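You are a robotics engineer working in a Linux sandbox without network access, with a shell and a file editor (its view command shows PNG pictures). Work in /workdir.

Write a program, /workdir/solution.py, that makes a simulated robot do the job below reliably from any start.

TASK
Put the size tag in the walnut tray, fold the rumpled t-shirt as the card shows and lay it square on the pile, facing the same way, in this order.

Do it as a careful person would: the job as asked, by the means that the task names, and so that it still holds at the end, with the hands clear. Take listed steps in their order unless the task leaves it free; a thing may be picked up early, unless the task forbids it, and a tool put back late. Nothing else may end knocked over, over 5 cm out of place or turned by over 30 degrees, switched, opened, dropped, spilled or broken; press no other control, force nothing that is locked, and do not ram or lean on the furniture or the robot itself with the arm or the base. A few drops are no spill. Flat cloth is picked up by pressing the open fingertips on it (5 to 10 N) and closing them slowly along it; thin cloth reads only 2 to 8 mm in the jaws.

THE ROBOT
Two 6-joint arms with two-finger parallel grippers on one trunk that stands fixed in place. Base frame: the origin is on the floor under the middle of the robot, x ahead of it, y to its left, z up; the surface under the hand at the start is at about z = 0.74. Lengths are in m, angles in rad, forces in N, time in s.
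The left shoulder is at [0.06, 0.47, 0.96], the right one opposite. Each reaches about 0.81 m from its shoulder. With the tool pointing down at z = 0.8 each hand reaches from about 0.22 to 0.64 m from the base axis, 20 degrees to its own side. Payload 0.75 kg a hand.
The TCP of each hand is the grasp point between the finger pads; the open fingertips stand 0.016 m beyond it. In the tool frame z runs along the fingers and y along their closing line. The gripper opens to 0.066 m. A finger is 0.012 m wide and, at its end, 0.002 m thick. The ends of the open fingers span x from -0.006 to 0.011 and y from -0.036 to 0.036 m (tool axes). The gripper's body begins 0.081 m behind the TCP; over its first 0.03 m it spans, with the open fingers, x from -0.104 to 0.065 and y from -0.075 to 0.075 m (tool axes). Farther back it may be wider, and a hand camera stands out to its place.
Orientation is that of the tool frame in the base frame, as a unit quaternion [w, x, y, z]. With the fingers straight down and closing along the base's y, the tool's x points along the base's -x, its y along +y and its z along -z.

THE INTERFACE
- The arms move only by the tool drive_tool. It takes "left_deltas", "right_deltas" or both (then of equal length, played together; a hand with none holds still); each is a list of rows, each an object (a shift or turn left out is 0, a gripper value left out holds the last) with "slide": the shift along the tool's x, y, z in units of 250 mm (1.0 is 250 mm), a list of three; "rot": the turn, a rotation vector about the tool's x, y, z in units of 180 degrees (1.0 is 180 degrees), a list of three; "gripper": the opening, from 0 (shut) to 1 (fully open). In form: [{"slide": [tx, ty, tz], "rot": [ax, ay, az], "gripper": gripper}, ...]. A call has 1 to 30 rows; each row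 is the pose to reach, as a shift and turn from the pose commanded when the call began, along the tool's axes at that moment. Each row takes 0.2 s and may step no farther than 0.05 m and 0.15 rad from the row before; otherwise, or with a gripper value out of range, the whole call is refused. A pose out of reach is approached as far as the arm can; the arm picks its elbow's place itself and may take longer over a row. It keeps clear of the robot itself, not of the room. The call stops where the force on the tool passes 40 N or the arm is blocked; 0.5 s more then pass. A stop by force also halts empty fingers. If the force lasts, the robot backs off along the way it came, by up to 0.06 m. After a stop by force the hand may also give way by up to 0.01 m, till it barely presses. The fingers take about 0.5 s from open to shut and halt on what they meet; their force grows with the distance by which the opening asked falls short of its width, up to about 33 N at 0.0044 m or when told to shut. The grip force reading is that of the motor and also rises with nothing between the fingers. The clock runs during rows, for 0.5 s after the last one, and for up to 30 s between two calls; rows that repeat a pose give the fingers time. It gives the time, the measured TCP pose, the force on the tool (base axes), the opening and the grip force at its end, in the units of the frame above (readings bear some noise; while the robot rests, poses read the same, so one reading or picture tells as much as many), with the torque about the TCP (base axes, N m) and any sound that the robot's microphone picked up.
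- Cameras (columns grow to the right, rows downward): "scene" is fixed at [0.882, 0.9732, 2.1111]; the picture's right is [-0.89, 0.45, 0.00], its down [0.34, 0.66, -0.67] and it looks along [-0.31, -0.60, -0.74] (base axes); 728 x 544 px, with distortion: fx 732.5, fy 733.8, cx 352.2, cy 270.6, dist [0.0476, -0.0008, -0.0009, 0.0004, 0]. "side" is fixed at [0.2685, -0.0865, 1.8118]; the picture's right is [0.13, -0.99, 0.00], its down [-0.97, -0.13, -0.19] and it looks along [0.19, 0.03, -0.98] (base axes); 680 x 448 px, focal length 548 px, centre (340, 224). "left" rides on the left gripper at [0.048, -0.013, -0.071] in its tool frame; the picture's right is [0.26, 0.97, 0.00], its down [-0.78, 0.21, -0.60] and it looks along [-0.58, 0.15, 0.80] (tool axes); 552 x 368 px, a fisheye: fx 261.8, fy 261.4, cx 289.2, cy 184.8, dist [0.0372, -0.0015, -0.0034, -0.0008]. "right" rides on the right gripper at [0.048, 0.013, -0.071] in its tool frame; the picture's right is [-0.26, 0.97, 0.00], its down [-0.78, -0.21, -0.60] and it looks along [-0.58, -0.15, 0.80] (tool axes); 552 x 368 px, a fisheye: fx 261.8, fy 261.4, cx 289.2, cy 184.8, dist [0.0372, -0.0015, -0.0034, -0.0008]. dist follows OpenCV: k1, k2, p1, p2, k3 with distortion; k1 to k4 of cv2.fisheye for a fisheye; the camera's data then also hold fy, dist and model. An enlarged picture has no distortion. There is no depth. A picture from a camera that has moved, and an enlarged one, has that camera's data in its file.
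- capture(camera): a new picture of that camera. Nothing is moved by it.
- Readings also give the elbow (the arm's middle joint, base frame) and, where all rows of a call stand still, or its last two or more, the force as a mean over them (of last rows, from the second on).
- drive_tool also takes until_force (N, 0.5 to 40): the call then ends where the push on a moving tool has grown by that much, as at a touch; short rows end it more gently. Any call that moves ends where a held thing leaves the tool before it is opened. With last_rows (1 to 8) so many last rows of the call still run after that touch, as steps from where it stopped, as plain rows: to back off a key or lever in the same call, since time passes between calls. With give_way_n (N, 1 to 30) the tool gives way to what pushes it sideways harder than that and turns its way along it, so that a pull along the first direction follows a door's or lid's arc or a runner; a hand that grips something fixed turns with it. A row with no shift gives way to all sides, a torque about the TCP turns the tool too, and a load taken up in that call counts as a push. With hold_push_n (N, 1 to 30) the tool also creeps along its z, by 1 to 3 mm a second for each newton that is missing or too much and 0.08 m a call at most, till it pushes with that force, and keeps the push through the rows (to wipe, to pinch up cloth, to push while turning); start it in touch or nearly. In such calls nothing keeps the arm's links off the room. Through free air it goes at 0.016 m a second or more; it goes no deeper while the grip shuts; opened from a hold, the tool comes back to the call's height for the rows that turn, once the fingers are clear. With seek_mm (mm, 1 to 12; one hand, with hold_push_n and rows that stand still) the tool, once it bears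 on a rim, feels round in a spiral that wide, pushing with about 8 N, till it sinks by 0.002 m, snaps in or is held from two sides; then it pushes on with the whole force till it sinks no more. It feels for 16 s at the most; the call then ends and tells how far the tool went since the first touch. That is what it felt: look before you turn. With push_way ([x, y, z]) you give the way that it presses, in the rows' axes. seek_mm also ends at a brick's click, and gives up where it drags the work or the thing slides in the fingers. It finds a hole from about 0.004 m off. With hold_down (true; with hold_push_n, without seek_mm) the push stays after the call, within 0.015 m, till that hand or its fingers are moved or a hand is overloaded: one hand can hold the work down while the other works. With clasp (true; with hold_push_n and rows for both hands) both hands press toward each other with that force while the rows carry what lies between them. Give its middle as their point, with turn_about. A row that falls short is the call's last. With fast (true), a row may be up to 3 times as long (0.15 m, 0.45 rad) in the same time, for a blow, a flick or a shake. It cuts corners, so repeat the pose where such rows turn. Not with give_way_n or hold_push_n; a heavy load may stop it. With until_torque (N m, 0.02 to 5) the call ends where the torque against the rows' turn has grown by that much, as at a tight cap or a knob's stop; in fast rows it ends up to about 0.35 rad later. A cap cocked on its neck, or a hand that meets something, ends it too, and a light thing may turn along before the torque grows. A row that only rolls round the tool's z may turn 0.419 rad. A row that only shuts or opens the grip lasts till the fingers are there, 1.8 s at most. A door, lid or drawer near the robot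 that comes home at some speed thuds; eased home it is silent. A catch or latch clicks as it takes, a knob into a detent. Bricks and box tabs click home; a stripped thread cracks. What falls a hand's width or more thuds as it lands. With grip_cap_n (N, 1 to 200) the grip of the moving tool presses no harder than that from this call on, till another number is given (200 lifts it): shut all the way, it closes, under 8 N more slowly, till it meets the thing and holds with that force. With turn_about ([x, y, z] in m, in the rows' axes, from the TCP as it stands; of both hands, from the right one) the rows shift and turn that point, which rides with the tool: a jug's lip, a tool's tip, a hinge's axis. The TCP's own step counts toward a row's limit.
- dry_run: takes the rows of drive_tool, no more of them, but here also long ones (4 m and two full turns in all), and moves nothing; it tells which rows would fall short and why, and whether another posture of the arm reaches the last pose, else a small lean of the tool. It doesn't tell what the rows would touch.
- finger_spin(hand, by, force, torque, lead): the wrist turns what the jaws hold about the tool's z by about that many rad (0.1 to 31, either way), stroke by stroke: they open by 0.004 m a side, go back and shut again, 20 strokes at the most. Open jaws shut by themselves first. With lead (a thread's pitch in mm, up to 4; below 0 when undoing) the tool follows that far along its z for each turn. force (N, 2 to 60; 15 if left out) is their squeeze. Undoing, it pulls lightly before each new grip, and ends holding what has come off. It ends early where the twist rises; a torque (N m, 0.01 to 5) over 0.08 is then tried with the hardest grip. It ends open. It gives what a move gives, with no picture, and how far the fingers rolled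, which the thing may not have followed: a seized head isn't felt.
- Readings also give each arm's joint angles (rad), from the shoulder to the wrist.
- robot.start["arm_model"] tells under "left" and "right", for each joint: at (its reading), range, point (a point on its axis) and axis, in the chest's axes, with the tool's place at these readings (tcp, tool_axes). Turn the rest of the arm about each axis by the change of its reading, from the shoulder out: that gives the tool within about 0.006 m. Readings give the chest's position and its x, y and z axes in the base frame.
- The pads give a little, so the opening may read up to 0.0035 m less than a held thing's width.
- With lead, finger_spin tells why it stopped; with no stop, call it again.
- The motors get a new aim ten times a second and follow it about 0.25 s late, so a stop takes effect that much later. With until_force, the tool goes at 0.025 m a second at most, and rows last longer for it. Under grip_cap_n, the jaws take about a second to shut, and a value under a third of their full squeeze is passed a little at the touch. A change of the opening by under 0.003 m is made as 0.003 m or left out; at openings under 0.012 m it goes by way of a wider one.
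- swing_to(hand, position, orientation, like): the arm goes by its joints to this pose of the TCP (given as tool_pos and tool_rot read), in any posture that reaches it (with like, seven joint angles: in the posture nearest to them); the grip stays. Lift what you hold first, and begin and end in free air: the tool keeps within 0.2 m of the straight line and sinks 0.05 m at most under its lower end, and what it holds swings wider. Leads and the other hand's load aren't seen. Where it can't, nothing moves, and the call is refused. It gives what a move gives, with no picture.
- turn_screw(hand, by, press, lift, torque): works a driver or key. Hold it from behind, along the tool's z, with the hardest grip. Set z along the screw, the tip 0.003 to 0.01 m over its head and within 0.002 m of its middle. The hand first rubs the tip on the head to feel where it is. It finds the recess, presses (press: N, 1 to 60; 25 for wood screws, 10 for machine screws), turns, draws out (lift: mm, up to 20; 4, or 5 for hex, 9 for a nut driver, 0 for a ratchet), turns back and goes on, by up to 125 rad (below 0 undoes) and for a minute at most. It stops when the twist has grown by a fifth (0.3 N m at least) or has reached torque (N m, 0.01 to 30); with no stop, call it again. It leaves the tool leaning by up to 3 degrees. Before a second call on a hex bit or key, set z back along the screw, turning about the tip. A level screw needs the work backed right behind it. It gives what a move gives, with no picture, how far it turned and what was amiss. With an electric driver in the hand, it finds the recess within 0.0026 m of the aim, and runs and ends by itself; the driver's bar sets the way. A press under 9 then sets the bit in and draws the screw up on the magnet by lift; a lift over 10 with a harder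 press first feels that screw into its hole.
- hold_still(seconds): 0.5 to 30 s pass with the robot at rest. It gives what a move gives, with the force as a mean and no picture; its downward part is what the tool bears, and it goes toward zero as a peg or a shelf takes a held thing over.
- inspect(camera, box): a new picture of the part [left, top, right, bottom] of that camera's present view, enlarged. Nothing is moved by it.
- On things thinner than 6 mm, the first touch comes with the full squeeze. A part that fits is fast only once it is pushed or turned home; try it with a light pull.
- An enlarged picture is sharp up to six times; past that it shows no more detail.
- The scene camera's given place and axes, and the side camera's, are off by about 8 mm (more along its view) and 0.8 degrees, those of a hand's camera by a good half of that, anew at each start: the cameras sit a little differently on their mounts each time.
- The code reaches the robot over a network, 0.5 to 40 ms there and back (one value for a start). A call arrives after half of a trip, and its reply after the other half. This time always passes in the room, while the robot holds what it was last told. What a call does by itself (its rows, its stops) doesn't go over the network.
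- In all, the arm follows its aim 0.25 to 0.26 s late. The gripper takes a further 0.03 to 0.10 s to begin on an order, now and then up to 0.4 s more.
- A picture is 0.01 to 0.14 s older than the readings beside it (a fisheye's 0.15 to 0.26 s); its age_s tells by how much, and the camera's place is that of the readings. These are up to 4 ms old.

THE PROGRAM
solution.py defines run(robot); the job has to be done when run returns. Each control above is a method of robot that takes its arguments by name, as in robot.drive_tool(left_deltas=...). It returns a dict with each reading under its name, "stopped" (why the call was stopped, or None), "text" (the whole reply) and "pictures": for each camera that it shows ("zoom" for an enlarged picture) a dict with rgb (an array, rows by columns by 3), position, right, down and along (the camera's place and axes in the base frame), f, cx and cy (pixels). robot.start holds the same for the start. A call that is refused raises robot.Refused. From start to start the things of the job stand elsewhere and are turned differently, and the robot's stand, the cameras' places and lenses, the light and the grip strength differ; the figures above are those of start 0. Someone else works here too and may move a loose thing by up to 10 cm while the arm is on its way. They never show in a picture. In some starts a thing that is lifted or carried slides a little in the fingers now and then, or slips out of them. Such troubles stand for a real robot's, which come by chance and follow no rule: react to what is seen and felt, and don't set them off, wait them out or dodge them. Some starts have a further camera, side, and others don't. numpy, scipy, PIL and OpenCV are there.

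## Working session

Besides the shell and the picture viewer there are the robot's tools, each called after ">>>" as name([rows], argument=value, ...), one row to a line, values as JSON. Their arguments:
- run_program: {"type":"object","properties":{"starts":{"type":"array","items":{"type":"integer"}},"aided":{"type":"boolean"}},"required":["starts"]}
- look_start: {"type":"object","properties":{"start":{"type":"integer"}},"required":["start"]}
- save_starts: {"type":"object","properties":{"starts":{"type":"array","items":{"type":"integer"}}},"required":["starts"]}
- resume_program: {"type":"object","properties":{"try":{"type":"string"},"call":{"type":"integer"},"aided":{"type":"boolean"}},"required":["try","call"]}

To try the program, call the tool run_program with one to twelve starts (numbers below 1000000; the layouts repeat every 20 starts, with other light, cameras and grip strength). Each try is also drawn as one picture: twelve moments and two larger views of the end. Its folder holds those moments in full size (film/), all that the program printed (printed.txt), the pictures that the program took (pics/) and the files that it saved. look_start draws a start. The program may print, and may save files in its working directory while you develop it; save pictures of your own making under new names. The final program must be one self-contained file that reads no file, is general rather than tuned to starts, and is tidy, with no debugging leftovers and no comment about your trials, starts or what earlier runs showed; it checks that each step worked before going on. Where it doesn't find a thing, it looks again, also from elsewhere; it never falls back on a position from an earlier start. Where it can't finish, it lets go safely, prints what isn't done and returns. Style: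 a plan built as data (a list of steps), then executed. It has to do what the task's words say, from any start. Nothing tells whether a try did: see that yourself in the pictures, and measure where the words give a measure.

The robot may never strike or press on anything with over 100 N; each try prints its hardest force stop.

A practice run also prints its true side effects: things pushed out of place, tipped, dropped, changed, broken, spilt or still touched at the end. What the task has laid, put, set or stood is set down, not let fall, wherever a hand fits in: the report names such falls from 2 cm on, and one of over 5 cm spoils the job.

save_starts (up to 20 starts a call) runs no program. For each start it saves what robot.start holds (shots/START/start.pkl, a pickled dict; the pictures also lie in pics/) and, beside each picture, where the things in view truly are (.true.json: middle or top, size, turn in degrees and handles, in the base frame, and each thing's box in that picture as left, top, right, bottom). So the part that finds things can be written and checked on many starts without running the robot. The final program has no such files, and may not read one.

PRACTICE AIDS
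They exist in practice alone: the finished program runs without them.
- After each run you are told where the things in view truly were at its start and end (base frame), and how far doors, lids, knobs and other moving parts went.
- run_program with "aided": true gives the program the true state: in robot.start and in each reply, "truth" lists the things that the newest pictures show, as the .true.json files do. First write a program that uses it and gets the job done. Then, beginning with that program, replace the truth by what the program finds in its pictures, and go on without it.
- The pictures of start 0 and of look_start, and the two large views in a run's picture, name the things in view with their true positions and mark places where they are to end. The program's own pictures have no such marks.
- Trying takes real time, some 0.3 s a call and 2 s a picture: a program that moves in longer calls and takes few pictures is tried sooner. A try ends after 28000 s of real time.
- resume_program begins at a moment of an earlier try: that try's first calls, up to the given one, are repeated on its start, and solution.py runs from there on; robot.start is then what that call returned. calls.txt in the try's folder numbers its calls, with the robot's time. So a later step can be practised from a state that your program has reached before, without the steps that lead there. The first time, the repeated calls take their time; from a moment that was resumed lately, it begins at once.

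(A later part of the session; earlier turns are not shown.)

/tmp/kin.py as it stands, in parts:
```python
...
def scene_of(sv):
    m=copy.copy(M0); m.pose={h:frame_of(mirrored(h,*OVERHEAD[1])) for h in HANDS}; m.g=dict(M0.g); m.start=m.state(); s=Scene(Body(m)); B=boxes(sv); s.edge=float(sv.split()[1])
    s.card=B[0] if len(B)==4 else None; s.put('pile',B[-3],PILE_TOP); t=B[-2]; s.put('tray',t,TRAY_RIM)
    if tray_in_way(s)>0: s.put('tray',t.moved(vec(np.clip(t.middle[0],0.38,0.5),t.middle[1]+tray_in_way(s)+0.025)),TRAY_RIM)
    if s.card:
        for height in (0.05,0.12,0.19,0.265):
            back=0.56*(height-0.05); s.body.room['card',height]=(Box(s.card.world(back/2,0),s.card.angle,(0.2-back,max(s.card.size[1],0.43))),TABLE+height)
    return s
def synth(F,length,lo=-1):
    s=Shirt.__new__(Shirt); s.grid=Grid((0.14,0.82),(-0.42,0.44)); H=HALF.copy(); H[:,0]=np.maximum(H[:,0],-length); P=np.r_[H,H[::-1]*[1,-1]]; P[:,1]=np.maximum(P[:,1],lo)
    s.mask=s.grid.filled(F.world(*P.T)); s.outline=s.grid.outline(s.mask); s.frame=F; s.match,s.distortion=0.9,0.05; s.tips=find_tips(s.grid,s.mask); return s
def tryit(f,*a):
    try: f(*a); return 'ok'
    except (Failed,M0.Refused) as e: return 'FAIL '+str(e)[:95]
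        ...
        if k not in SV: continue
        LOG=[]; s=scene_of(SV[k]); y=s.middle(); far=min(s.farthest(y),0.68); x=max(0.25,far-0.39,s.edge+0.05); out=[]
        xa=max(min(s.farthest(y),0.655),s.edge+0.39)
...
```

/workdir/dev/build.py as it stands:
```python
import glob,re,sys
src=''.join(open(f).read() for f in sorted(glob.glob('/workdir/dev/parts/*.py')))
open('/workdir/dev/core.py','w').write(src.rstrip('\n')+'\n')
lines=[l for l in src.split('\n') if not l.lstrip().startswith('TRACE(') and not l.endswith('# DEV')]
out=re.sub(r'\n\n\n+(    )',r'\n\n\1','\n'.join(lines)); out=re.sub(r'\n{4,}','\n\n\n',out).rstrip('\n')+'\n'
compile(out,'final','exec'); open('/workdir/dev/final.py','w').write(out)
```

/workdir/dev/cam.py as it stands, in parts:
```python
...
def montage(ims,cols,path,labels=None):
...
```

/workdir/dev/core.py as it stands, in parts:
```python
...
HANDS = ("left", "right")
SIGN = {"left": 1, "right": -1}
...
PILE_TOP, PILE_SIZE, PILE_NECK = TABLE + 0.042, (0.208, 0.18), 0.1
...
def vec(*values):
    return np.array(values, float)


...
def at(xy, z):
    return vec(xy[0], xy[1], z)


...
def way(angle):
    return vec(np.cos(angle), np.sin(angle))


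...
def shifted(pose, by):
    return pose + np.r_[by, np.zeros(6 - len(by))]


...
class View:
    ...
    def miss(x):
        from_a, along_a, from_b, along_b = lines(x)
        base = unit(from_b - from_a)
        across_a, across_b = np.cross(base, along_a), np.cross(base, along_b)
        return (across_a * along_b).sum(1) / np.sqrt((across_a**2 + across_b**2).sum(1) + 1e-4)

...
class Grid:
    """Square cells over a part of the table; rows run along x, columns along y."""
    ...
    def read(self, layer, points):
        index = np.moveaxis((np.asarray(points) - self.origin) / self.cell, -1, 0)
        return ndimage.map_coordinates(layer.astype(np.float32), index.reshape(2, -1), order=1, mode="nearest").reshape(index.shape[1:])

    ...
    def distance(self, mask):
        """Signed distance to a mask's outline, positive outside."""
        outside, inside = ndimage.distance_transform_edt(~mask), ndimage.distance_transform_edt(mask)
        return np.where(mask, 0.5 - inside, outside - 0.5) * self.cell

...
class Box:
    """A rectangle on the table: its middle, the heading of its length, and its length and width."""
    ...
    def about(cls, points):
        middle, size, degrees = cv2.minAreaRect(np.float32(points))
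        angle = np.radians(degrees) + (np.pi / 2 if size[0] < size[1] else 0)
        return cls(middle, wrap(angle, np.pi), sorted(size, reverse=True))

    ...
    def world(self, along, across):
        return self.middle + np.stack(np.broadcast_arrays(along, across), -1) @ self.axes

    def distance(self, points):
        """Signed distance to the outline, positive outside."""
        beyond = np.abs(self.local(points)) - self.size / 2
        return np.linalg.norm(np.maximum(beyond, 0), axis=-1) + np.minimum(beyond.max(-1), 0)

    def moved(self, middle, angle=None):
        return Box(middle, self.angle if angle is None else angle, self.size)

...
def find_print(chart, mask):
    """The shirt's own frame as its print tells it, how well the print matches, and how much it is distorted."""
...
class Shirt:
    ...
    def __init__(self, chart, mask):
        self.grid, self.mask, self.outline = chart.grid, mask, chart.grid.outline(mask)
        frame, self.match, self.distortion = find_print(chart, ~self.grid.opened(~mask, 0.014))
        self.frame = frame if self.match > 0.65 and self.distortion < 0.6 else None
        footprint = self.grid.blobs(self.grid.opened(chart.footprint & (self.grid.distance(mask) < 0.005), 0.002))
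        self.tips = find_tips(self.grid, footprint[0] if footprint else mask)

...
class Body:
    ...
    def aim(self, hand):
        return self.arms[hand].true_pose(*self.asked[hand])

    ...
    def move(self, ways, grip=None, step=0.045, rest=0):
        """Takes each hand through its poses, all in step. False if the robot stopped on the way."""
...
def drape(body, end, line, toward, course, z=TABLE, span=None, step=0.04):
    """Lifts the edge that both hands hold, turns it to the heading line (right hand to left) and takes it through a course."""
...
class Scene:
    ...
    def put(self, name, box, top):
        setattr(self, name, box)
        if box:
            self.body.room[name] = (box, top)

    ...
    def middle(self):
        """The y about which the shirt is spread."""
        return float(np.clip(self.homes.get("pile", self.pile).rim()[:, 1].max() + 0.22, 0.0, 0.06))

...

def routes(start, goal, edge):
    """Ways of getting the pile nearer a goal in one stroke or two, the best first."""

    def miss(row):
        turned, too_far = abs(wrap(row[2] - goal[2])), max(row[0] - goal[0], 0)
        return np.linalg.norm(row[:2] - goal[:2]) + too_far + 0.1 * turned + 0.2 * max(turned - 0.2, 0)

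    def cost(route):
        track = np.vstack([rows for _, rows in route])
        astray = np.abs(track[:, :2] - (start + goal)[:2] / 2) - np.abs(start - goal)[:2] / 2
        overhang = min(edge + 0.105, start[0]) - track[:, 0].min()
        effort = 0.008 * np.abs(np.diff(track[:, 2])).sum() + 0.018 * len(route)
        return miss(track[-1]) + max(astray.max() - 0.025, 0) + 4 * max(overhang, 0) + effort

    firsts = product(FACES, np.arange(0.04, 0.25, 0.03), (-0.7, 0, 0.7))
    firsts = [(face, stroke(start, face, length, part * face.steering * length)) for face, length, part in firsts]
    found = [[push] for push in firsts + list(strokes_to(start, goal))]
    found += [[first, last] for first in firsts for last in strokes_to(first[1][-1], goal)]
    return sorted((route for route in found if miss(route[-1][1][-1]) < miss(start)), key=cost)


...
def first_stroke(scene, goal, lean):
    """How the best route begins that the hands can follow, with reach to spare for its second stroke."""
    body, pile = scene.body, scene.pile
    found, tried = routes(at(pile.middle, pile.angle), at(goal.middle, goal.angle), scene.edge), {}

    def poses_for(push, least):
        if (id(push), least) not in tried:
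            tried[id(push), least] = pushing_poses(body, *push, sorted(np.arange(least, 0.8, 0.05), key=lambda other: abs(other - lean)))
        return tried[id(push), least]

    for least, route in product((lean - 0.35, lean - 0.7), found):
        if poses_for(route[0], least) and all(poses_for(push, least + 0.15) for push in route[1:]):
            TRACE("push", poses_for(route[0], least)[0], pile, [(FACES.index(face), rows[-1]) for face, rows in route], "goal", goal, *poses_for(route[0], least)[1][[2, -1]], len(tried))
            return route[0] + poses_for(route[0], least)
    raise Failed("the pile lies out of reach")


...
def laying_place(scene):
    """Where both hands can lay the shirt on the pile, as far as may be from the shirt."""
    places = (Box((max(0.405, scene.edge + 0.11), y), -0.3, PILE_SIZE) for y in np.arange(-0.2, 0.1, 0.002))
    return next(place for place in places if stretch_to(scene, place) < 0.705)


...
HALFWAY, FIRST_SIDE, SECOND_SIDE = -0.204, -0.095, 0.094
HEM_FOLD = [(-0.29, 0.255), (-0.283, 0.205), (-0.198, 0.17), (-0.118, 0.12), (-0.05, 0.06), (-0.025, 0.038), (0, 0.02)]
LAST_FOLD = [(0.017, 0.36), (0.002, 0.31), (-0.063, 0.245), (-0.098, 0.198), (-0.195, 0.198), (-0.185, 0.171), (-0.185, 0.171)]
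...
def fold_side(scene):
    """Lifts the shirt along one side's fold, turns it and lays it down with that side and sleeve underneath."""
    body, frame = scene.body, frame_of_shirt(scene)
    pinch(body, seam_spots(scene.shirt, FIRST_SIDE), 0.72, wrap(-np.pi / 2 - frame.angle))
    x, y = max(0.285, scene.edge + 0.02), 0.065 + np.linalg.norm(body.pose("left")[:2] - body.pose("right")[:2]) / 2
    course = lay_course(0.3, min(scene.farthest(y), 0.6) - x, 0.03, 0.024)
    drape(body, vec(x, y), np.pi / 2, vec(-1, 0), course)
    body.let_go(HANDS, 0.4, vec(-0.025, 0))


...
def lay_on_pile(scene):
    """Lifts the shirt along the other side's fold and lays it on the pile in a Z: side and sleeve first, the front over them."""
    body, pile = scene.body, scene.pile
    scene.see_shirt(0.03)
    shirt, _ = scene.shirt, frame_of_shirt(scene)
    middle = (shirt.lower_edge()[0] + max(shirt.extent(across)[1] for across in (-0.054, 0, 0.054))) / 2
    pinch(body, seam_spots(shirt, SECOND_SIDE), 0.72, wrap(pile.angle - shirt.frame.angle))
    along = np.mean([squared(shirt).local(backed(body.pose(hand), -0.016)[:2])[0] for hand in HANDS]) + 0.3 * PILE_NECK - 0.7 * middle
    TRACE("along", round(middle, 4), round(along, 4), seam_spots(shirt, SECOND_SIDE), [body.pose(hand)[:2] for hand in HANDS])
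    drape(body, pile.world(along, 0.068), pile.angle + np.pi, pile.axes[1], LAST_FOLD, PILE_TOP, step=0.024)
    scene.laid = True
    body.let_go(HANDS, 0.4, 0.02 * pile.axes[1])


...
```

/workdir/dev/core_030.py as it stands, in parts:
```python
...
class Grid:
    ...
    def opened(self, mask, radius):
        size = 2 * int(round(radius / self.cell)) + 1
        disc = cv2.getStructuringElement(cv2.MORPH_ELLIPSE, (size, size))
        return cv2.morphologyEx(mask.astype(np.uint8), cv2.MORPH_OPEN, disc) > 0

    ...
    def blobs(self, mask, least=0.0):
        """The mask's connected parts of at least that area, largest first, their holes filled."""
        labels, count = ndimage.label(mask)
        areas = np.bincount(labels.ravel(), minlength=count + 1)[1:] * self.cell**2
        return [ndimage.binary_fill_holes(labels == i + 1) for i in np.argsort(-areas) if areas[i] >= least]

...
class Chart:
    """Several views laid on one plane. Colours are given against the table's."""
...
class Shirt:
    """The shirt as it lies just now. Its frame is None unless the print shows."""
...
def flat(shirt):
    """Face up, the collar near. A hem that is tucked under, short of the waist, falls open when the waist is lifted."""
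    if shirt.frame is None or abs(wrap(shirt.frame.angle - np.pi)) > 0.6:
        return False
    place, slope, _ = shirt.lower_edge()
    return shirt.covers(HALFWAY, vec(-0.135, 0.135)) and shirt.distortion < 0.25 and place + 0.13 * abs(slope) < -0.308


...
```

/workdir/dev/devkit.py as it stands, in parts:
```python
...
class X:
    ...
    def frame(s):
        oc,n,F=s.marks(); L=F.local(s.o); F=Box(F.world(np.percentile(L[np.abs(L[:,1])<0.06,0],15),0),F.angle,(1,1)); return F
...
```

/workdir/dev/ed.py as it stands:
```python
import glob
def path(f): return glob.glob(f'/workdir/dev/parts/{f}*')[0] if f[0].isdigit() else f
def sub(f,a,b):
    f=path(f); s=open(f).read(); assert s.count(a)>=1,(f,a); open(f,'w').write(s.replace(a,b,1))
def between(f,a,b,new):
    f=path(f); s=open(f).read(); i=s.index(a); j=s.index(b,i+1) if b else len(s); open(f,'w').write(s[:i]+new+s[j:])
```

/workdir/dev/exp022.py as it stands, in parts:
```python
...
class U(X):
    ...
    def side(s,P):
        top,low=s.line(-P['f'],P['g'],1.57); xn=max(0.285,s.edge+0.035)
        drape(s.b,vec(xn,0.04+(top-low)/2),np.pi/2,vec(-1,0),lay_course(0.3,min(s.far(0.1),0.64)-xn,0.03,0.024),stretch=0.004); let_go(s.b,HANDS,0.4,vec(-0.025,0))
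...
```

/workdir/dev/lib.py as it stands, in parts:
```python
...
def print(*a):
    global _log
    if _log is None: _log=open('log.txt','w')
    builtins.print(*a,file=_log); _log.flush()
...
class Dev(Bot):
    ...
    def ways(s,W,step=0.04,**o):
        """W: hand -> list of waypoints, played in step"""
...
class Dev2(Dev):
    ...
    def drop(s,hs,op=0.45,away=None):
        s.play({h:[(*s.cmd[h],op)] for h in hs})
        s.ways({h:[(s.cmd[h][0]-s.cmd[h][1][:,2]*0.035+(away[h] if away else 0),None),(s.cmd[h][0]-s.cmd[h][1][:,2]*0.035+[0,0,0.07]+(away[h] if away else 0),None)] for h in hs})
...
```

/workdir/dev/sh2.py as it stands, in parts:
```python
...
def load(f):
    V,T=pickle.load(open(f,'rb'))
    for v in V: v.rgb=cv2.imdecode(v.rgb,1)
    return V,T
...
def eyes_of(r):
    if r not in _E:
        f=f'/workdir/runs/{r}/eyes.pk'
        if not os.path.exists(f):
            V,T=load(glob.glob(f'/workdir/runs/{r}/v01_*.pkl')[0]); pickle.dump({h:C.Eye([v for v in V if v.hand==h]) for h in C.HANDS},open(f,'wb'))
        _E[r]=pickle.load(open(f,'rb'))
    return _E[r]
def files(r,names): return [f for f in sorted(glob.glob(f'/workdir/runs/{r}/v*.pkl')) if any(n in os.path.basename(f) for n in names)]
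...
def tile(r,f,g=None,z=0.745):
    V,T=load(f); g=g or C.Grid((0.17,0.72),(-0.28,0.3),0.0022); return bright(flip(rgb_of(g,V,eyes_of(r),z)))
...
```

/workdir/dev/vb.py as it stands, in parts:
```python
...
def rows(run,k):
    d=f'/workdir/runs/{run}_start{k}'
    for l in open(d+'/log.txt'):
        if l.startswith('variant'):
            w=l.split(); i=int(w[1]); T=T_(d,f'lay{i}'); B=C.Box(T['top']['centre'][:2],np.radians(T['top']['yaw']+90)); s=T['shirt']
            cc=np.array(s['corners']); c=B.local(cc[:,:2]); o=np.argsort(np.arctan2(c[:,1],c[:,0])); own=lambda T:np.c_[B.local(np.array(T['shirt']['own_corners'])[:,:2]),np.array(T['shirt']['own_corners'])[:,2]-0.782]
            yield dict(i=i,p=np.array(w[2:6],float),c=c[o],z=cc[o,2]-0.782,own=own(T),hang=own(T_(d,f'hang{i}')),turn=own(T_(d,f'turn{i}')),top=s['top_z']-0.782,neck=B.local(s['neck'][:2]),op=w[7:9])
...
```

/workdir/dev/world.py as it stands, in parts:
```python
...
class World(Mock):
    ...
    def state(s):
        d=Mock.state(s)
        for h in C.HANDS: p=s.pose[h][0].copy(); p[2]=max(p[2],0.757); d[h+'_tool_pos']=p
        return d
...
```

View /workdir/v/a.png

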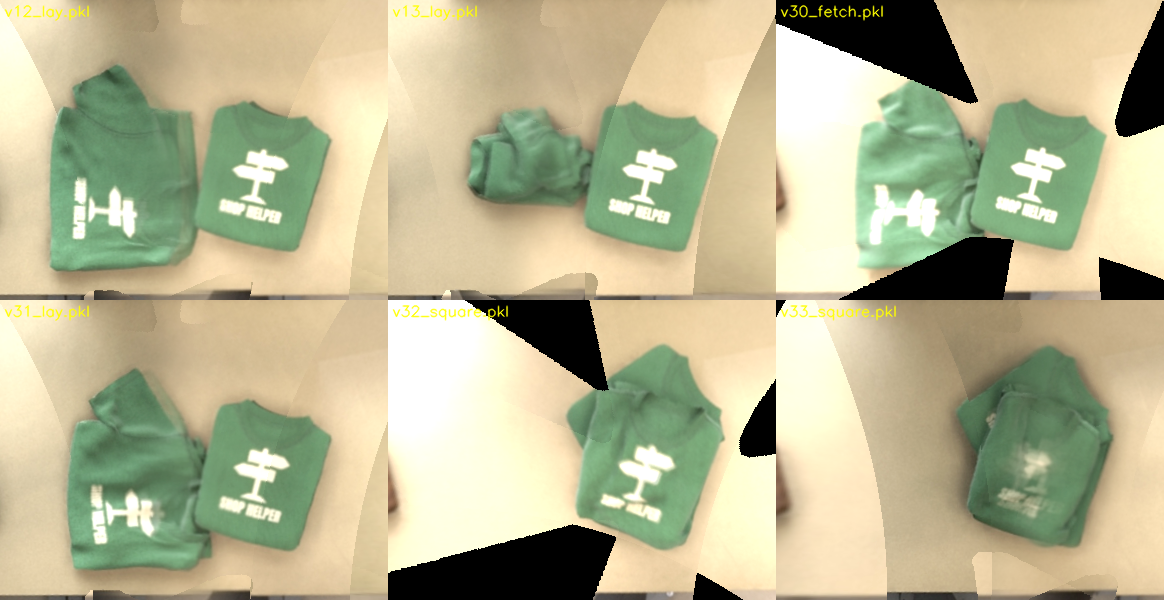

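```bash
cd /workdir/dev; export PYTHONPATH=.:$PYTHONPATH OMP_NUM_THREADS=1; cat /tmp/w1.txt; cat > /tmp/t.py <<'EOF'
from sh2 import *
import re
ims=[];lab=[]
for d in sorted(glob.glob('/workdir/runs/02[89]_start*')+glob.glob('/workdir/runs/030_start*')):
    r=os.path.basename(d); L=open(d+'/log.txt').read().split('\n'); side=None; faces=[]; st=''
    for i,l in enumerate(L):
        if l.startswith('step'): prev,st=st,l.split()[1]; fresh=True
        if l.startswith('push ') and st=='fetch': faces.append(re.search(r'\[\((\d)',l)[1])
        if l.startswith('see shirt') and 'None' not in l[:40]:
            neck=eval(re.search(r'neck (\[[^\]]*\])',l)[1])
            if st=='side': side=neck; faces=[]
            if st=='lay' and fresh and prev=='fetch' and side:
                m=next(w for w in l.split() if w.startswith('v') and '_' in w); V,T=load(f'{d}/{m}.pkl')
                B=C.Box(T['top']['centre'][:2],np.radians(T['top']['yaw']+90),(0.229,0.189))
                F=re.search(r'Box\(\[([^\]]*)\], ([-\d.]+)',l); F=C.Box(list(map(float,F[1].split())),np.radians(float(F[2]))); ex=eval(re.search(r'(\[[^\[\]]*\])\)\) v',l)[1])
                gap=B.distance(F.world(np.array(ex)/1000,np.array([-0.08,0,0.08,0.1,0.12]))).min()
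                print(r,''.join(faces),'neck y',side[1],neck[1],'gap mm',round(1000*gap),'pile',T['top']['centre'][:2],T['top']['yaw']+90)
                if gap<0.004 or '210' in r: ims.append(tile(r,f'{d}/{m}.pkl',C.Grid((0.2,0.64),(-0.25,0.27),0.0018),0.76)); lab.append(f'{r} {gap*1000:.0f}')
            fresh=False
montage(ims,6,'/workdir/v/a.png',lab)
EOF
python3 /tmp/t.py
```

```text
028_start182 31 neck y 0.027 0.027 gap mm 21 pile [0.403, -0.12] -11.0
028_start184 51 neck y 0.031 0.031 gap mm 20 pile [0.411, -0.113] -10.0
028_start187 512 neck y 0.019 0.019 gap mm 32 pile [0.398, -0.121] -11.0
028_start193 1 neck y 0.034 0.034 gap mm 26 pile [0.395, -0.109] -14.0
028_start197 51 neck y 0.031 0.031 gap mm 32 pile [0.414, -0.115] -16.0
028_start198 21 neck y 0.036 0.036 gap mm 18 pile [0.411, -0.115] -16.0
028_start199 15 neck y 0.04 0.04 gap mm 23 pile [0.404, -0.121] -12.0
029_start200 51 neck y 0.016 0.016 gap mm 4 pile [0.411, -0.118] -16.0
029_start201 21 neck y 0.016 0.016 gap mm 8 pile [0.413, -0.117] -15.0
029_start202 31 neck y 0.014 0.014 gap mm 21 pile [0.4, -0.12] -11.0
029_start204 51 neck y 0.002 0.002 gap mm 9 pile [0.416, -0.115] -11.0
029_start205 21 neck y 0.018 0.018 gap mm 17 pile [0.416, -0.114] -15.0
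029_start208 51 neck y 0.019 0.019 gap mm 15 pile [0.409, -0.116] -15.0
029_start209 151 neck y 0.027 0.027 gap mm 28 pile [0.4, -0.119] -8.0
029_start210 15 neck y -0.003 0.015 gap mm 13 pile [0.433, -0.105] -35.0
029_start213 1 neck y 0.0 0.0 gap mm 8 pile [0.397, -0.11] -14.0
029_start216 1 neck y 0.024 0.024 gap mm 27 pile [0.39, -0.115] -14.0
029_start217 21 neck y 0.004 0.004 gap mm 8 pile [0.402, -0.11] -14.0
029_start219 15 neck y 0.009 0.009 gap mm 38 pile [0.409, -0.13] -12.0
030_start220 51 neck y 0.015 0.015 gap mm 6 pile [0.4, -0.115] -14.0
030_start220 131 neck y 0.006 -0.014 gap mm 6 pile [0.403, -0.116] -16.0
030_start221 21 neck y 0.019 0.019 gap mm 14 pile [0.411, -0.117] -16.0
030_start221 51 neck y 0.018 0.018 gap mm 10 pile [0.4, -0.121] -16.0
030_start223 51 neck y 0.026 0.026 gap mm 11 pile [0.414, -0.118] -14.0
030_start226 1 neck y 0.024 0.024 gap mm 9 pile [0.414, -0.115] -16.0
030_start227 51 neck y 0.015 0.015 gap mm 13 pile [0.4, -0.111] -15.0
030_start229 15 neck y -0.023 -0.021 gap mm 6 pile [0.393, -0.119] -11.0
030_start230 151 neck y 0.022 0.022 gap mm 41 pile [0.411, -0.12] -10.0
030_start231 51 neck y 0.003 0.003 gap mm 6 pile [0.414, -0.114] -15.0
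030_start232 51 neck y 0.022 0.022 gap mm 36 pile [0.398, -0.116] -15.0
030_start234 21 neck y 0.02 0.02 gap mm 7 pile [0.412, -0.122] -15.0
030_start235 51 neck y 0.014 0.014 gap mm 24 pile [0.409, -0.121] -15.0
```

View /workdir/v/a.png

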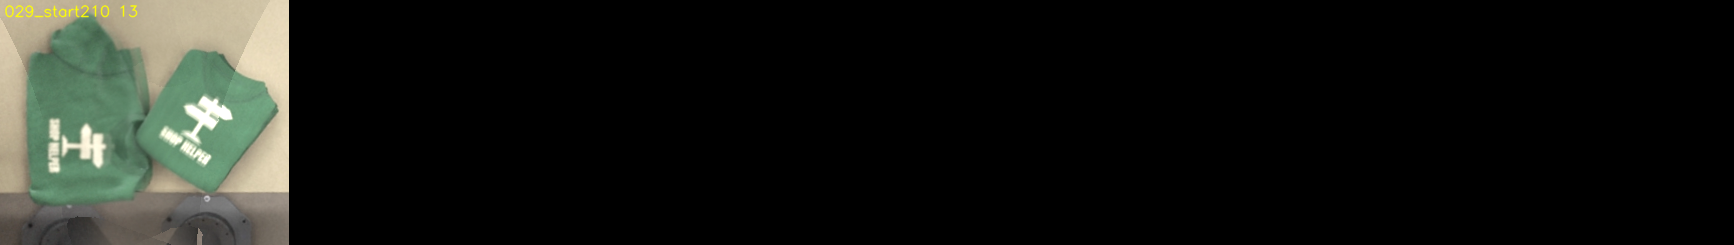

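```bash
cd /workdir/dev; export PYTHONPATH=.:$PYTHONPATH OMP_NUM_THREADS=1; cat /tmp/w1.txt; awk '/step side/,/result side/' ../runs/030_start229/log.txt | cut -c1-300; awk '/step hem/,/result hem/' ../runs/030_start229/log.txt | grep see | cut -c1-300; python3 - <<'EOF'
from ed import *
sub('60','''def routes(start, goal, edge):
    """Ways of getting the pile nearer a goal in one stroke or two, the best first."""
''','''def routes(start, goal, edge, shirt):
    """Ways of getting the pile nearer a goal in one stroke or two, the best first. A stroke had better not begin on the shirt."""
''')
sub('60','''        return miss(track[-1]) + max(astray''','''        begins = [rows[0, :2] - (face.depth + 0.03) * way(rows[0, 2] + face.angle) for face, rows in route]
        effort += 0.1 if shirt and shirt.distance(begins).min() < 0.025 else 0
        return miss(track[-1]) + max(astray''')
sub('60','''    body, pile = scene.body, scene.pile
    found, tried = routes(at(pile.middle, pile.angle), at(goal.middle, goal.angle), scene.edge), {}''','''    body, pile = scene.body, scene.pile
    shirt = Box.about(scene.shirt.outline) if scene.shirt and not scene.laid else None
    found, tried = routes(at(pile.middle, pile.angle), at(goal.middle, goal.angle), scene.edge, shirt), {}''')
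sub('70','scene.edge + 0.02), 0.065 +','scene.edge + 0.02), 0.076 +')
sub('70','''    drape(body, pile.world(along, 0.068)''','''    body.move({hand: [shifted(body.aim(hand), vec(0, 0, 0.015)), shifted(body.aim(hand), OFF_THE_PILE)] for hand in HANDS}, step=0.03)
    drape(body, pile.world(along, 0.068)''')
sub('70','HEM_FOLD = [','OFF_THE_PILE = vec(-0.03, 0.04, 0.035)\nHEM_FOLD = [')
sub('70','''"""Lifts the shirt along the other side's fold and lays it on the pile in a Z: side and sleeve first, the front over them."""''','''"""Takes the shirt along the other side's fold, draws it clear of the pile and lays it on that in a Z, the front on top."""''')
EOF
python3 build.py
```

```text
step side 146.4
poses {'left': array([ 0.5352,  0.0965,  0.7566, -0.0644,  0.1198, -0.0077]), 'right': array([0.3888, 0.0938, 0.7564, 0.2324, 0.6228, 0.1474])}
press {'left': (array([ 0.0006, -0.0037,  0.0041]), 0.0061, [5.8, -6.5, 11.4]), 'right': (array([0.0035, 0.0028, 0.0079]), 0.0099, [-4.4, -9.5, 8.6])}
pinch 156.5 {'left': (0.0048, array([ 0.0021, -0.0014,  0.0042])), 'right': (0.0031, array([0.0028, 0.0046, 0.0068]))}
again {'right': array([0.405 , 0.0931, 0.7564, 0.3119, 0.6091, 0.1964])}
  note 159.9 ['right hand out of reach, approached as far as the arm can: row 1 (row 1: the arm would meet the other arm; short by 0.004 m and 0.017 rad)']
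press {'right': (array([-0.0014,  0.0032,  0.0143]), 0.0163, [-5.0, -10.4, 3.3])}
pinch 162.6 {'right': (0.0017, array([-0.0006,  0.0052,  0.0153]))}
  note 164.2 ['right hand out of reach, approached as far as the arm can: row 1 (row 1: the arm would meet the other arm; short by 0.004 m and 0.0 rad)']
again {'right': array([0.4191, 0.0928, 0.7555, 0.2918, 0.7662, 0.2302])}
press {'right': (array([-0.0001,  0.0037,  0.0075]), 0.0095, [-3.6, -6.5, 9.4])}
pinch 172.5 {'right': (0.0082, array([0.0022, 0.0047, 0.0073]))}
carried 6 6 [0.0044, 0.0078] {'left': array([-0.002 , -0.0026,  0.0005, -0.0079,  0.4643, -0.1867]), 'right': array([-0.0059, -0.0008,  0.0134, -0.0149,  0.9062,  0.8901])}
carried 6 6 [0.0044, 0.0082] {'left': array([ 0.0033, -0.0022,  0.0008, -0.0076,  0.0028, -0.2375]), 'right': array([ 0.0003,  0.0007,  0.0069, -0.0212,  0.0025,  0.2342])}
see shirt Shirt(0.87 0.08 Box([ 0.3411 -0.0119], -96.8, [0. 0.]) (array([-0.197 , -0.0332,  0.0053]), [-27, 21, 17, 15, 14])) v07_side | truth own [[0.514, -0.036, 0.742], [0.348, 0.015, 0.742], [0.392, 0.079, 0.741], [0.59, 0.057, 0.75]] neck [0.35, -0.023, 0.755] top 0.781 corners [[0.279, -0.024,
result side True
see shirt Shirt(0.94 0.02 Box([0.3623 0.0028], 179.2, [0. 0.]) (array([-0.1958, -0.0347,  0.0024]), [24, 25, 24, 21, 19])) v06_hem | truth own [[0.349, -0.15, 0.742], [0.394, 0.126, 0.742], [0.452, 0.148, 0.741], [0.437, -0.161, 0.742]] neck [0.35, 0.007, 0.747] top 0.771 corners [[0.411, 0.185, 0.7
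```

```bash
cd /workdir/dev; export PYTHONPATH=.:$PYTHONPATH OMP_NUM_THREADS=1; sleep 45; cat /tmp/w1.txt; pkill -f world.py; python3 - <<'EOF'
s=open('/tmp/kin.py').read(); i=s.index("        LOG=[]; s=scene_of(SV[k]); y=s.middle()")
s=s[:i]+'''        LOG=[]; s=scene_of(SV[k]); y=s.middle(); out=[]
        s.shirt=synth(Box((max(0.52,s.edge+0.26)-0.195,y),np.pi),0.203); out.append(tryit(fold_side,s))
        x=max(0.285,s.edge+0.02)
        def laying(drop=None):
            s=scene_of(SV[k]); s.shirt=synth(Box((x+0.06,0.03),-np.pi/2+0.05),0.203,-0.105); s.see_shirt=lambda y:None; p=laying_place(s); s.put('pile',p.moved(p.middle-(0,0.004),-0.25),PILE_TOP)
            old=C.carry; n=[0]
            def carry(body,ways,step,rest=0):
                n[0]+=1
                if drop and n[0]==drop[0]+1:
                    old(body,{h:w[:drop[1]] for h,w in ways.items()},step); body.state[drop[2]+'_opening']=0; return False
                return old(body,ways,step,rest)
            C.carry=carry; r=tryit(lay_on_pile,s); C.carry=old; return r.replace('FAIL the cloth slipped out of the fingers','slip')
        out.append(laying()); rng=np.random.default_rng(k)
        for h in HANDS:
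            d=(0,rng.integers(3,7),h) if (k+SIGN[h]//2)%2 else (1,rng.integers(1,10),h); out.append((d,laying(d)))
        print(k,round(s.edge,3),out,flush=True)
'''
open('/tmp/kin2.py','w').write(s)
EOF
(python3 /tmp/kin2.py synth 4 9 1 3 0 2 5 6 7 8 > /tmp/k1.txt 2>&1 &); python3 /tmp/kin2.py synth 10 19 12 15 11 13 14 16 17 18 > /tmp/k2.txt 2>&1; sleep 8; cat /tmp/k1.txt /tmp/k2.txt | sed 's/np.int64//g'
```

```text
4 0.294 ['ok', 'ok', ((1, (7), 'left'), 'slip'), ((0, (6), 'right'), 'slip')]
9 0.294 ['ok', 'ok', ((0, (4), 'left'), 'slip'), ((1, (8), 'right'), 'slip')]
1 0.246 ['ok', 'ok', ((0, (4), 'left'), 'slip'), ((1, (5), 'right'), 'slip')]
3 0.192 ['ok', 'ok', ((0, (6), 'left'), 'slip'), ((1, (1), 'right'), 'slip')]
0 0.198 ['ok', 'ok', ((1, (8), 'left'), 'slip'), ((0, (5), 'right'), 'slip')]
2 0.186 ['ok', 'ok', ((1, (8), 'left'), 'slip'), ((0, (4), 'right'), 'slip')]
5 0.192 ['ok', 'ok', ((0, (5), 'left'), 'slip'), ((1, (8), 'right'), 'slip')]
6 0.177 ['ok', 'ok', ((1, (5), 'left'), 'slip'), ((0, (5), 'right'), 'slip')]
7 0.198 ['ok', 'ok', ((0, (6), 'left'), 'slip'), ((1, (6), 'right'), 'slip')]
8 0.195 ['ok', 'ok', ((1, (7), 'left'), 'slip'), ((0, (4), 'right'), 'slip')]
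10 0.291 ['ok', 'ok', ((1, (7), 'left'), 'slip'), ((0, (6), 'right'), 'slip')]
19 0.297 ['ok', 'ok', ((0, (5), 'left'), 'slip'), ((1, (4), 'right'), 'slip')]
12 0.246 ['ok', 'ok', ((1, (6), 'left'), 'slip'), ((0, (4), 'right'), 'slip')]
15 0.174 ['ok', 'ok', ((0, (6), 'left'), 'slip'), ((1, (7), 'right'), 'slip')]
11 0.18 ['ok', 'ok', ((0, (3), 'left'), 'slip'), ((1, (2), 'right'), 'slip')]
13 0.204 ['ok', 'ok', ((0, (6), 'left'), 'slip'), ((1, (8), 'right'), 'slip')]
14 0.246 ['ok', 'ok', ((1, (2), 'left'), 'slip'), ((0, (6), 'right'), 'slip')]
16 0.207 ['ok', 'ok', ((1, (5), 'left'), 'slip'), ((0, (5), 'right'), 'slip')]
17 0.246 ['ok', 'ok', ((0, (5), 'left'), 'slip'), ((1, (8), 'right'), 'slip')]
18 0.18 ['ok', 'ok', ((1, (9), 'left'), 'slip'), ((0, (4), 'right'), 'slip')]
```

```bash
cd /workdir/dev; export PYTHONPATH=.:$PYTHONPATH OMP_NUM_THREADS=1; (EXP=exp031 timeout 150 python3 -u world.py 240 > /tmp/w1.txt 2>&1 &); cat > /tmp/m.py <<'EOF'
from sh2 import *
import core_030 as O
for r,names in (('030_start235',['v06','v07','v09','v16','v19','v21','v26','v27','v28','v31']),('030_start221',['v05','v06','v07','v08','v20','v21','v23']),('030_start238',['v10','v12','v18','v22']),('030_start229',['v05','v06','v07','v11'])):
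    E=eyes_of(r)
    for f in files(r,names):
        V,T=load(f); g=C.Grid((0.14,0.82),(-0.42,0.44)); ch=C.Chart(g,V,E,0.745)
        b=g.blobs(g.opened(ch.cloth&(g.xy[...,1]>-0.17),0.002),0.012)
        if not b: continue
        a,o=C.Shirt(ch,b[0]),O.Shirt(ch,b[0])
        try: fl=C.flat(a)
        except C.Failed: fl='x'
        print(r[-3:],os.path.basename(f)[:-4],f'{o.match:.2f} -> {a.match:.2f} {a.distortion:.2f}',fl,a.frame and o.frame and (np.round(1000*(a.frame.middle-o.frame.middle),1),round(np.degrees(a.frame.angle-o.frame.angle),1)),a.frame and np.round(1000*(a.frame.middle-T['shirt']['neck'][:2])))
EOF
python3 /tmp/m.py; sleep 40; cat /tmp/w1.txt
```

```text
235 v06_spread 0.95 -> 0.95 0.03 False (array([0., 0.]), np.float64(-0.0)) [-9. 10.]
235 v07_spread 0.28 -> 0.40 0.10 False None None
235 v09_spread 0.68 -> 0.68 0.16 False (array([ 0., -0.]), np.float64(0.0)) [  81. -137.]
235 v16_spread 0.84 -> 0.84 0.24 False (array([-0.,  0.]), np.float64(0.0)) [ 2. -5.]
235 v19_spread 0.82 -> 0.82 0.31 False (array([0., 0.]), np.float64(-0.0)) [-15.  33.]
235 v21_spread 0.83 -> 0.83 0.09 False (array([-0., -0.]), np.float64(-0.0)) [-41. -13.]
235 v26_spread 0.82 -> 0.82 0.23 False (array([ 0., -0.]), np.float64(0.0)) [-25.   2.]
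235 v27_hem 0.91 -> 0.91 0.03 False (array([ 0., -0.]), np.float64(0.0)) [2. 3.]
235 v28_side 0.92 -> 0.92 0.04 False (array([-0.,  0.]), np.float64(-0.0)) [-1.  8.]
235 v31_fetch 0.93 -> 0.93 0.08 False (array([0., 0.]), np.float64(0.0)) [-7. 19.]
221 v05_spread 0.94 -> 0.94 0.08 False (array([ 0., -0.]), np.float64(-0.0)) [-4. -1.]
221 v06_spread 0.94 -> 0.94 0.07 True (array([0., 0.]), np.float64(-0.0)) [-21.  -2.]
221 v07_hem 0.94 -> 0.94 0.07 False (array([ 0., -0.]), np.float64(0.0)) [7. 1.]
221 v08_side 0.92 -> 0.92 0.07 False (array([0., 0.]), np.float64(0.0)) [-0.  6.]
221 v20_spread 0.70 -> 0.70 0.18 False (array([0., 0.]), np.float64(-0.0)) [-53. -83.]
221 v21_spread 0.59 -> 0.59 0.32 False None None
221 v23_spread 0.92 -> 0.92 0.08 True (array([ 0., -0.]), np.float64(0.0)) [-42.  -1.]
238 v10_spread 0.60 -> 0.60 0.32 False None None
238 v12_spread 0.63 -> 0.63 0.10 False None None
238 v18_spread 0.56 -> 0.55 0.25 False None None
238 v22_spread 0.69 -> 0.69 0.22 False (array([-0.,  0.]), np.float64(0.0)) [-33.  21.]
229 v05_spread 0.94 -> 0.94 0.04 True (array([ 0., -0.]), np.float64(0.0)) [-5. -2.]
229 v06_hem 0.94 -> 0.94 0.02 False (array([0., 0.]), np.float64(-0.0)) [12. -4.]
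229 v07_side 0.87 -> 0.87 0.08 False (array([0., 0.]), np.float64(0.0)) [-9. 11.]
229 v11_lay 0.93 -> 0.93 0.10 False (array([-0., -0.]), np.float64(-0.0)) [ 139. -112.]
Trying to fold the other side in and lay the shirt on the pile: the cloth slipped out of the fingers.
```

```bash
cd /workdir/dev; export PYTHONPATH=.:$PYTHONPATH OMP_NUM_THREADS=1; python3 - <<'EOF'
from ed import *
sub('36','find_print(chart, ~self.grid.opened(~mask, 0.014))','find_print(chart, ndimage.binary_fill_holes(~self.grid.opened(~mask, 0.02)))')
EOF
python3 build.py; python3 /tmp/m.py | cut -c1-110; cat /tmp/w1.txt
```

```text
235 v06_spread 0.95 -> 0.95 0.03 False (array([0., 0.]), np.float64(-0.0)) [-9. 10.]
235 v07_spread 0.28 -> 0.91 0.05 False None [-60.  13.]
235 v09_spread 0.68 -> 0.68 0.16 False (array([ 0., -0.]), np.float64(0.0)) [  81. -137.]
235 v16_spread 0.84 -> 0.84 0.24 False (array([-0.,  0.]), np.float64(0.0)) [ 2. -5.]
235 v19_spread 0.82 -> 0.82 0.31 False (array([0., 0.]), np.float64(-0.0)) [-15.  33.]
235 v21_spread 0.83 -> 0.83 0.09 False (array([-0., -0.]), np.float64(0.0)) [-41. -13.]
235 v26_spread 0.82 -> 0.82 0.23 False (array([ 0., -0.]), np.float64(0.0)) [-25.   2.]
235 v27_hem 0.91 -> 0.91 0.03 False (array([ 0., -0.]), np.float64(0.0)) [2. 3.]
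235 v28_side 0.92 -> 0.92 0.04 False (array([-0.,  0.]), np.float64(-0.0)) [-1.  8.]
235 v31_fetch 0.93 -> 0.93 0.08 False (array([0., 0.]), np.float64(0.0)) [-7. 19.]
221 v05_spread 0.94 -> 0.94 0.08 False (array([ 0., -0.]), np.float64(-0.0)) [-4. -1.]
221 v06_spread 0.94 -> 0.94 0.07 True (array([0., 0.]), np.float64(-0.0)) [-21.  -2.]
221 v07_hem 0.94 -> 0.94 0.07 False (array([ 0., -0.]), np.float64(0.0)) [7. 1.]
221 v08_side 0.92 -> 0.92 0.07 False (array([0., 0.]), np.float64(0.0)) [-0.  6.]
221 v20_spread 0.70 -> 0.70 0.18 False (array([ 0., -0.]), np.float64(-0.0)) [-53. -83.]
221 v21_spread 0.59 -> 0.59 0.32 False None None
221 v23_spread 0.92 -> 0.92 0.08 True (array([ 0., -0.]), np.float64(0.0)) [-42.  -1.]
238 v10_spread 0.60 -> 0.60 0.32 False None None
238 v12_spread 0.63 -> 0.63 0.10 False None None
238 v18_spread 0.56 -> 0.56 0.24 False None None
238 v22_spread 0.69 -> 0.69 0.23 False (array([-0.,  0.]), np.float64(0.0)) [-33.  21.]
229 v05_spread 0.94 -> 0.94 0.04 True (array([ 0., -0.]), np.float64(0.0)) [-5. -2.]
229 v06_hem 0.94 -> 0.94 0.02 False (array([0., 0.]), np.float64(-0.0)) [12. -4.]
229 v07_side 0.87 -> 0.87 0.08 False (array([0., 0.]), np.float64(0.0)) [-9. 11.]
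229 v11_lay 0.93 -> 0.93 0.10 False (array([-0., -0.]), np.float64(-0.0)) [ 139. -112.]
Trying to fold the other side in and lay the shirt on the pile: the cloth slipped out of the fingers.
The job is done.
240 t 584 cpu 99 survey pass stow clear room spread hem side fetch! fetch lay! room! room spread! spread! spread! spread! spread hem side fetch! fetch lay square pile! pile tray park | off [-6. 15.] [-0.  0.]
```

```bash
cd /workdir/dev; cp -r parts parts_031; cp core.py core_031.py; cp final.py final_031.py; cp exp031.py /workdir/solution.py
```

```text
(no output)
```

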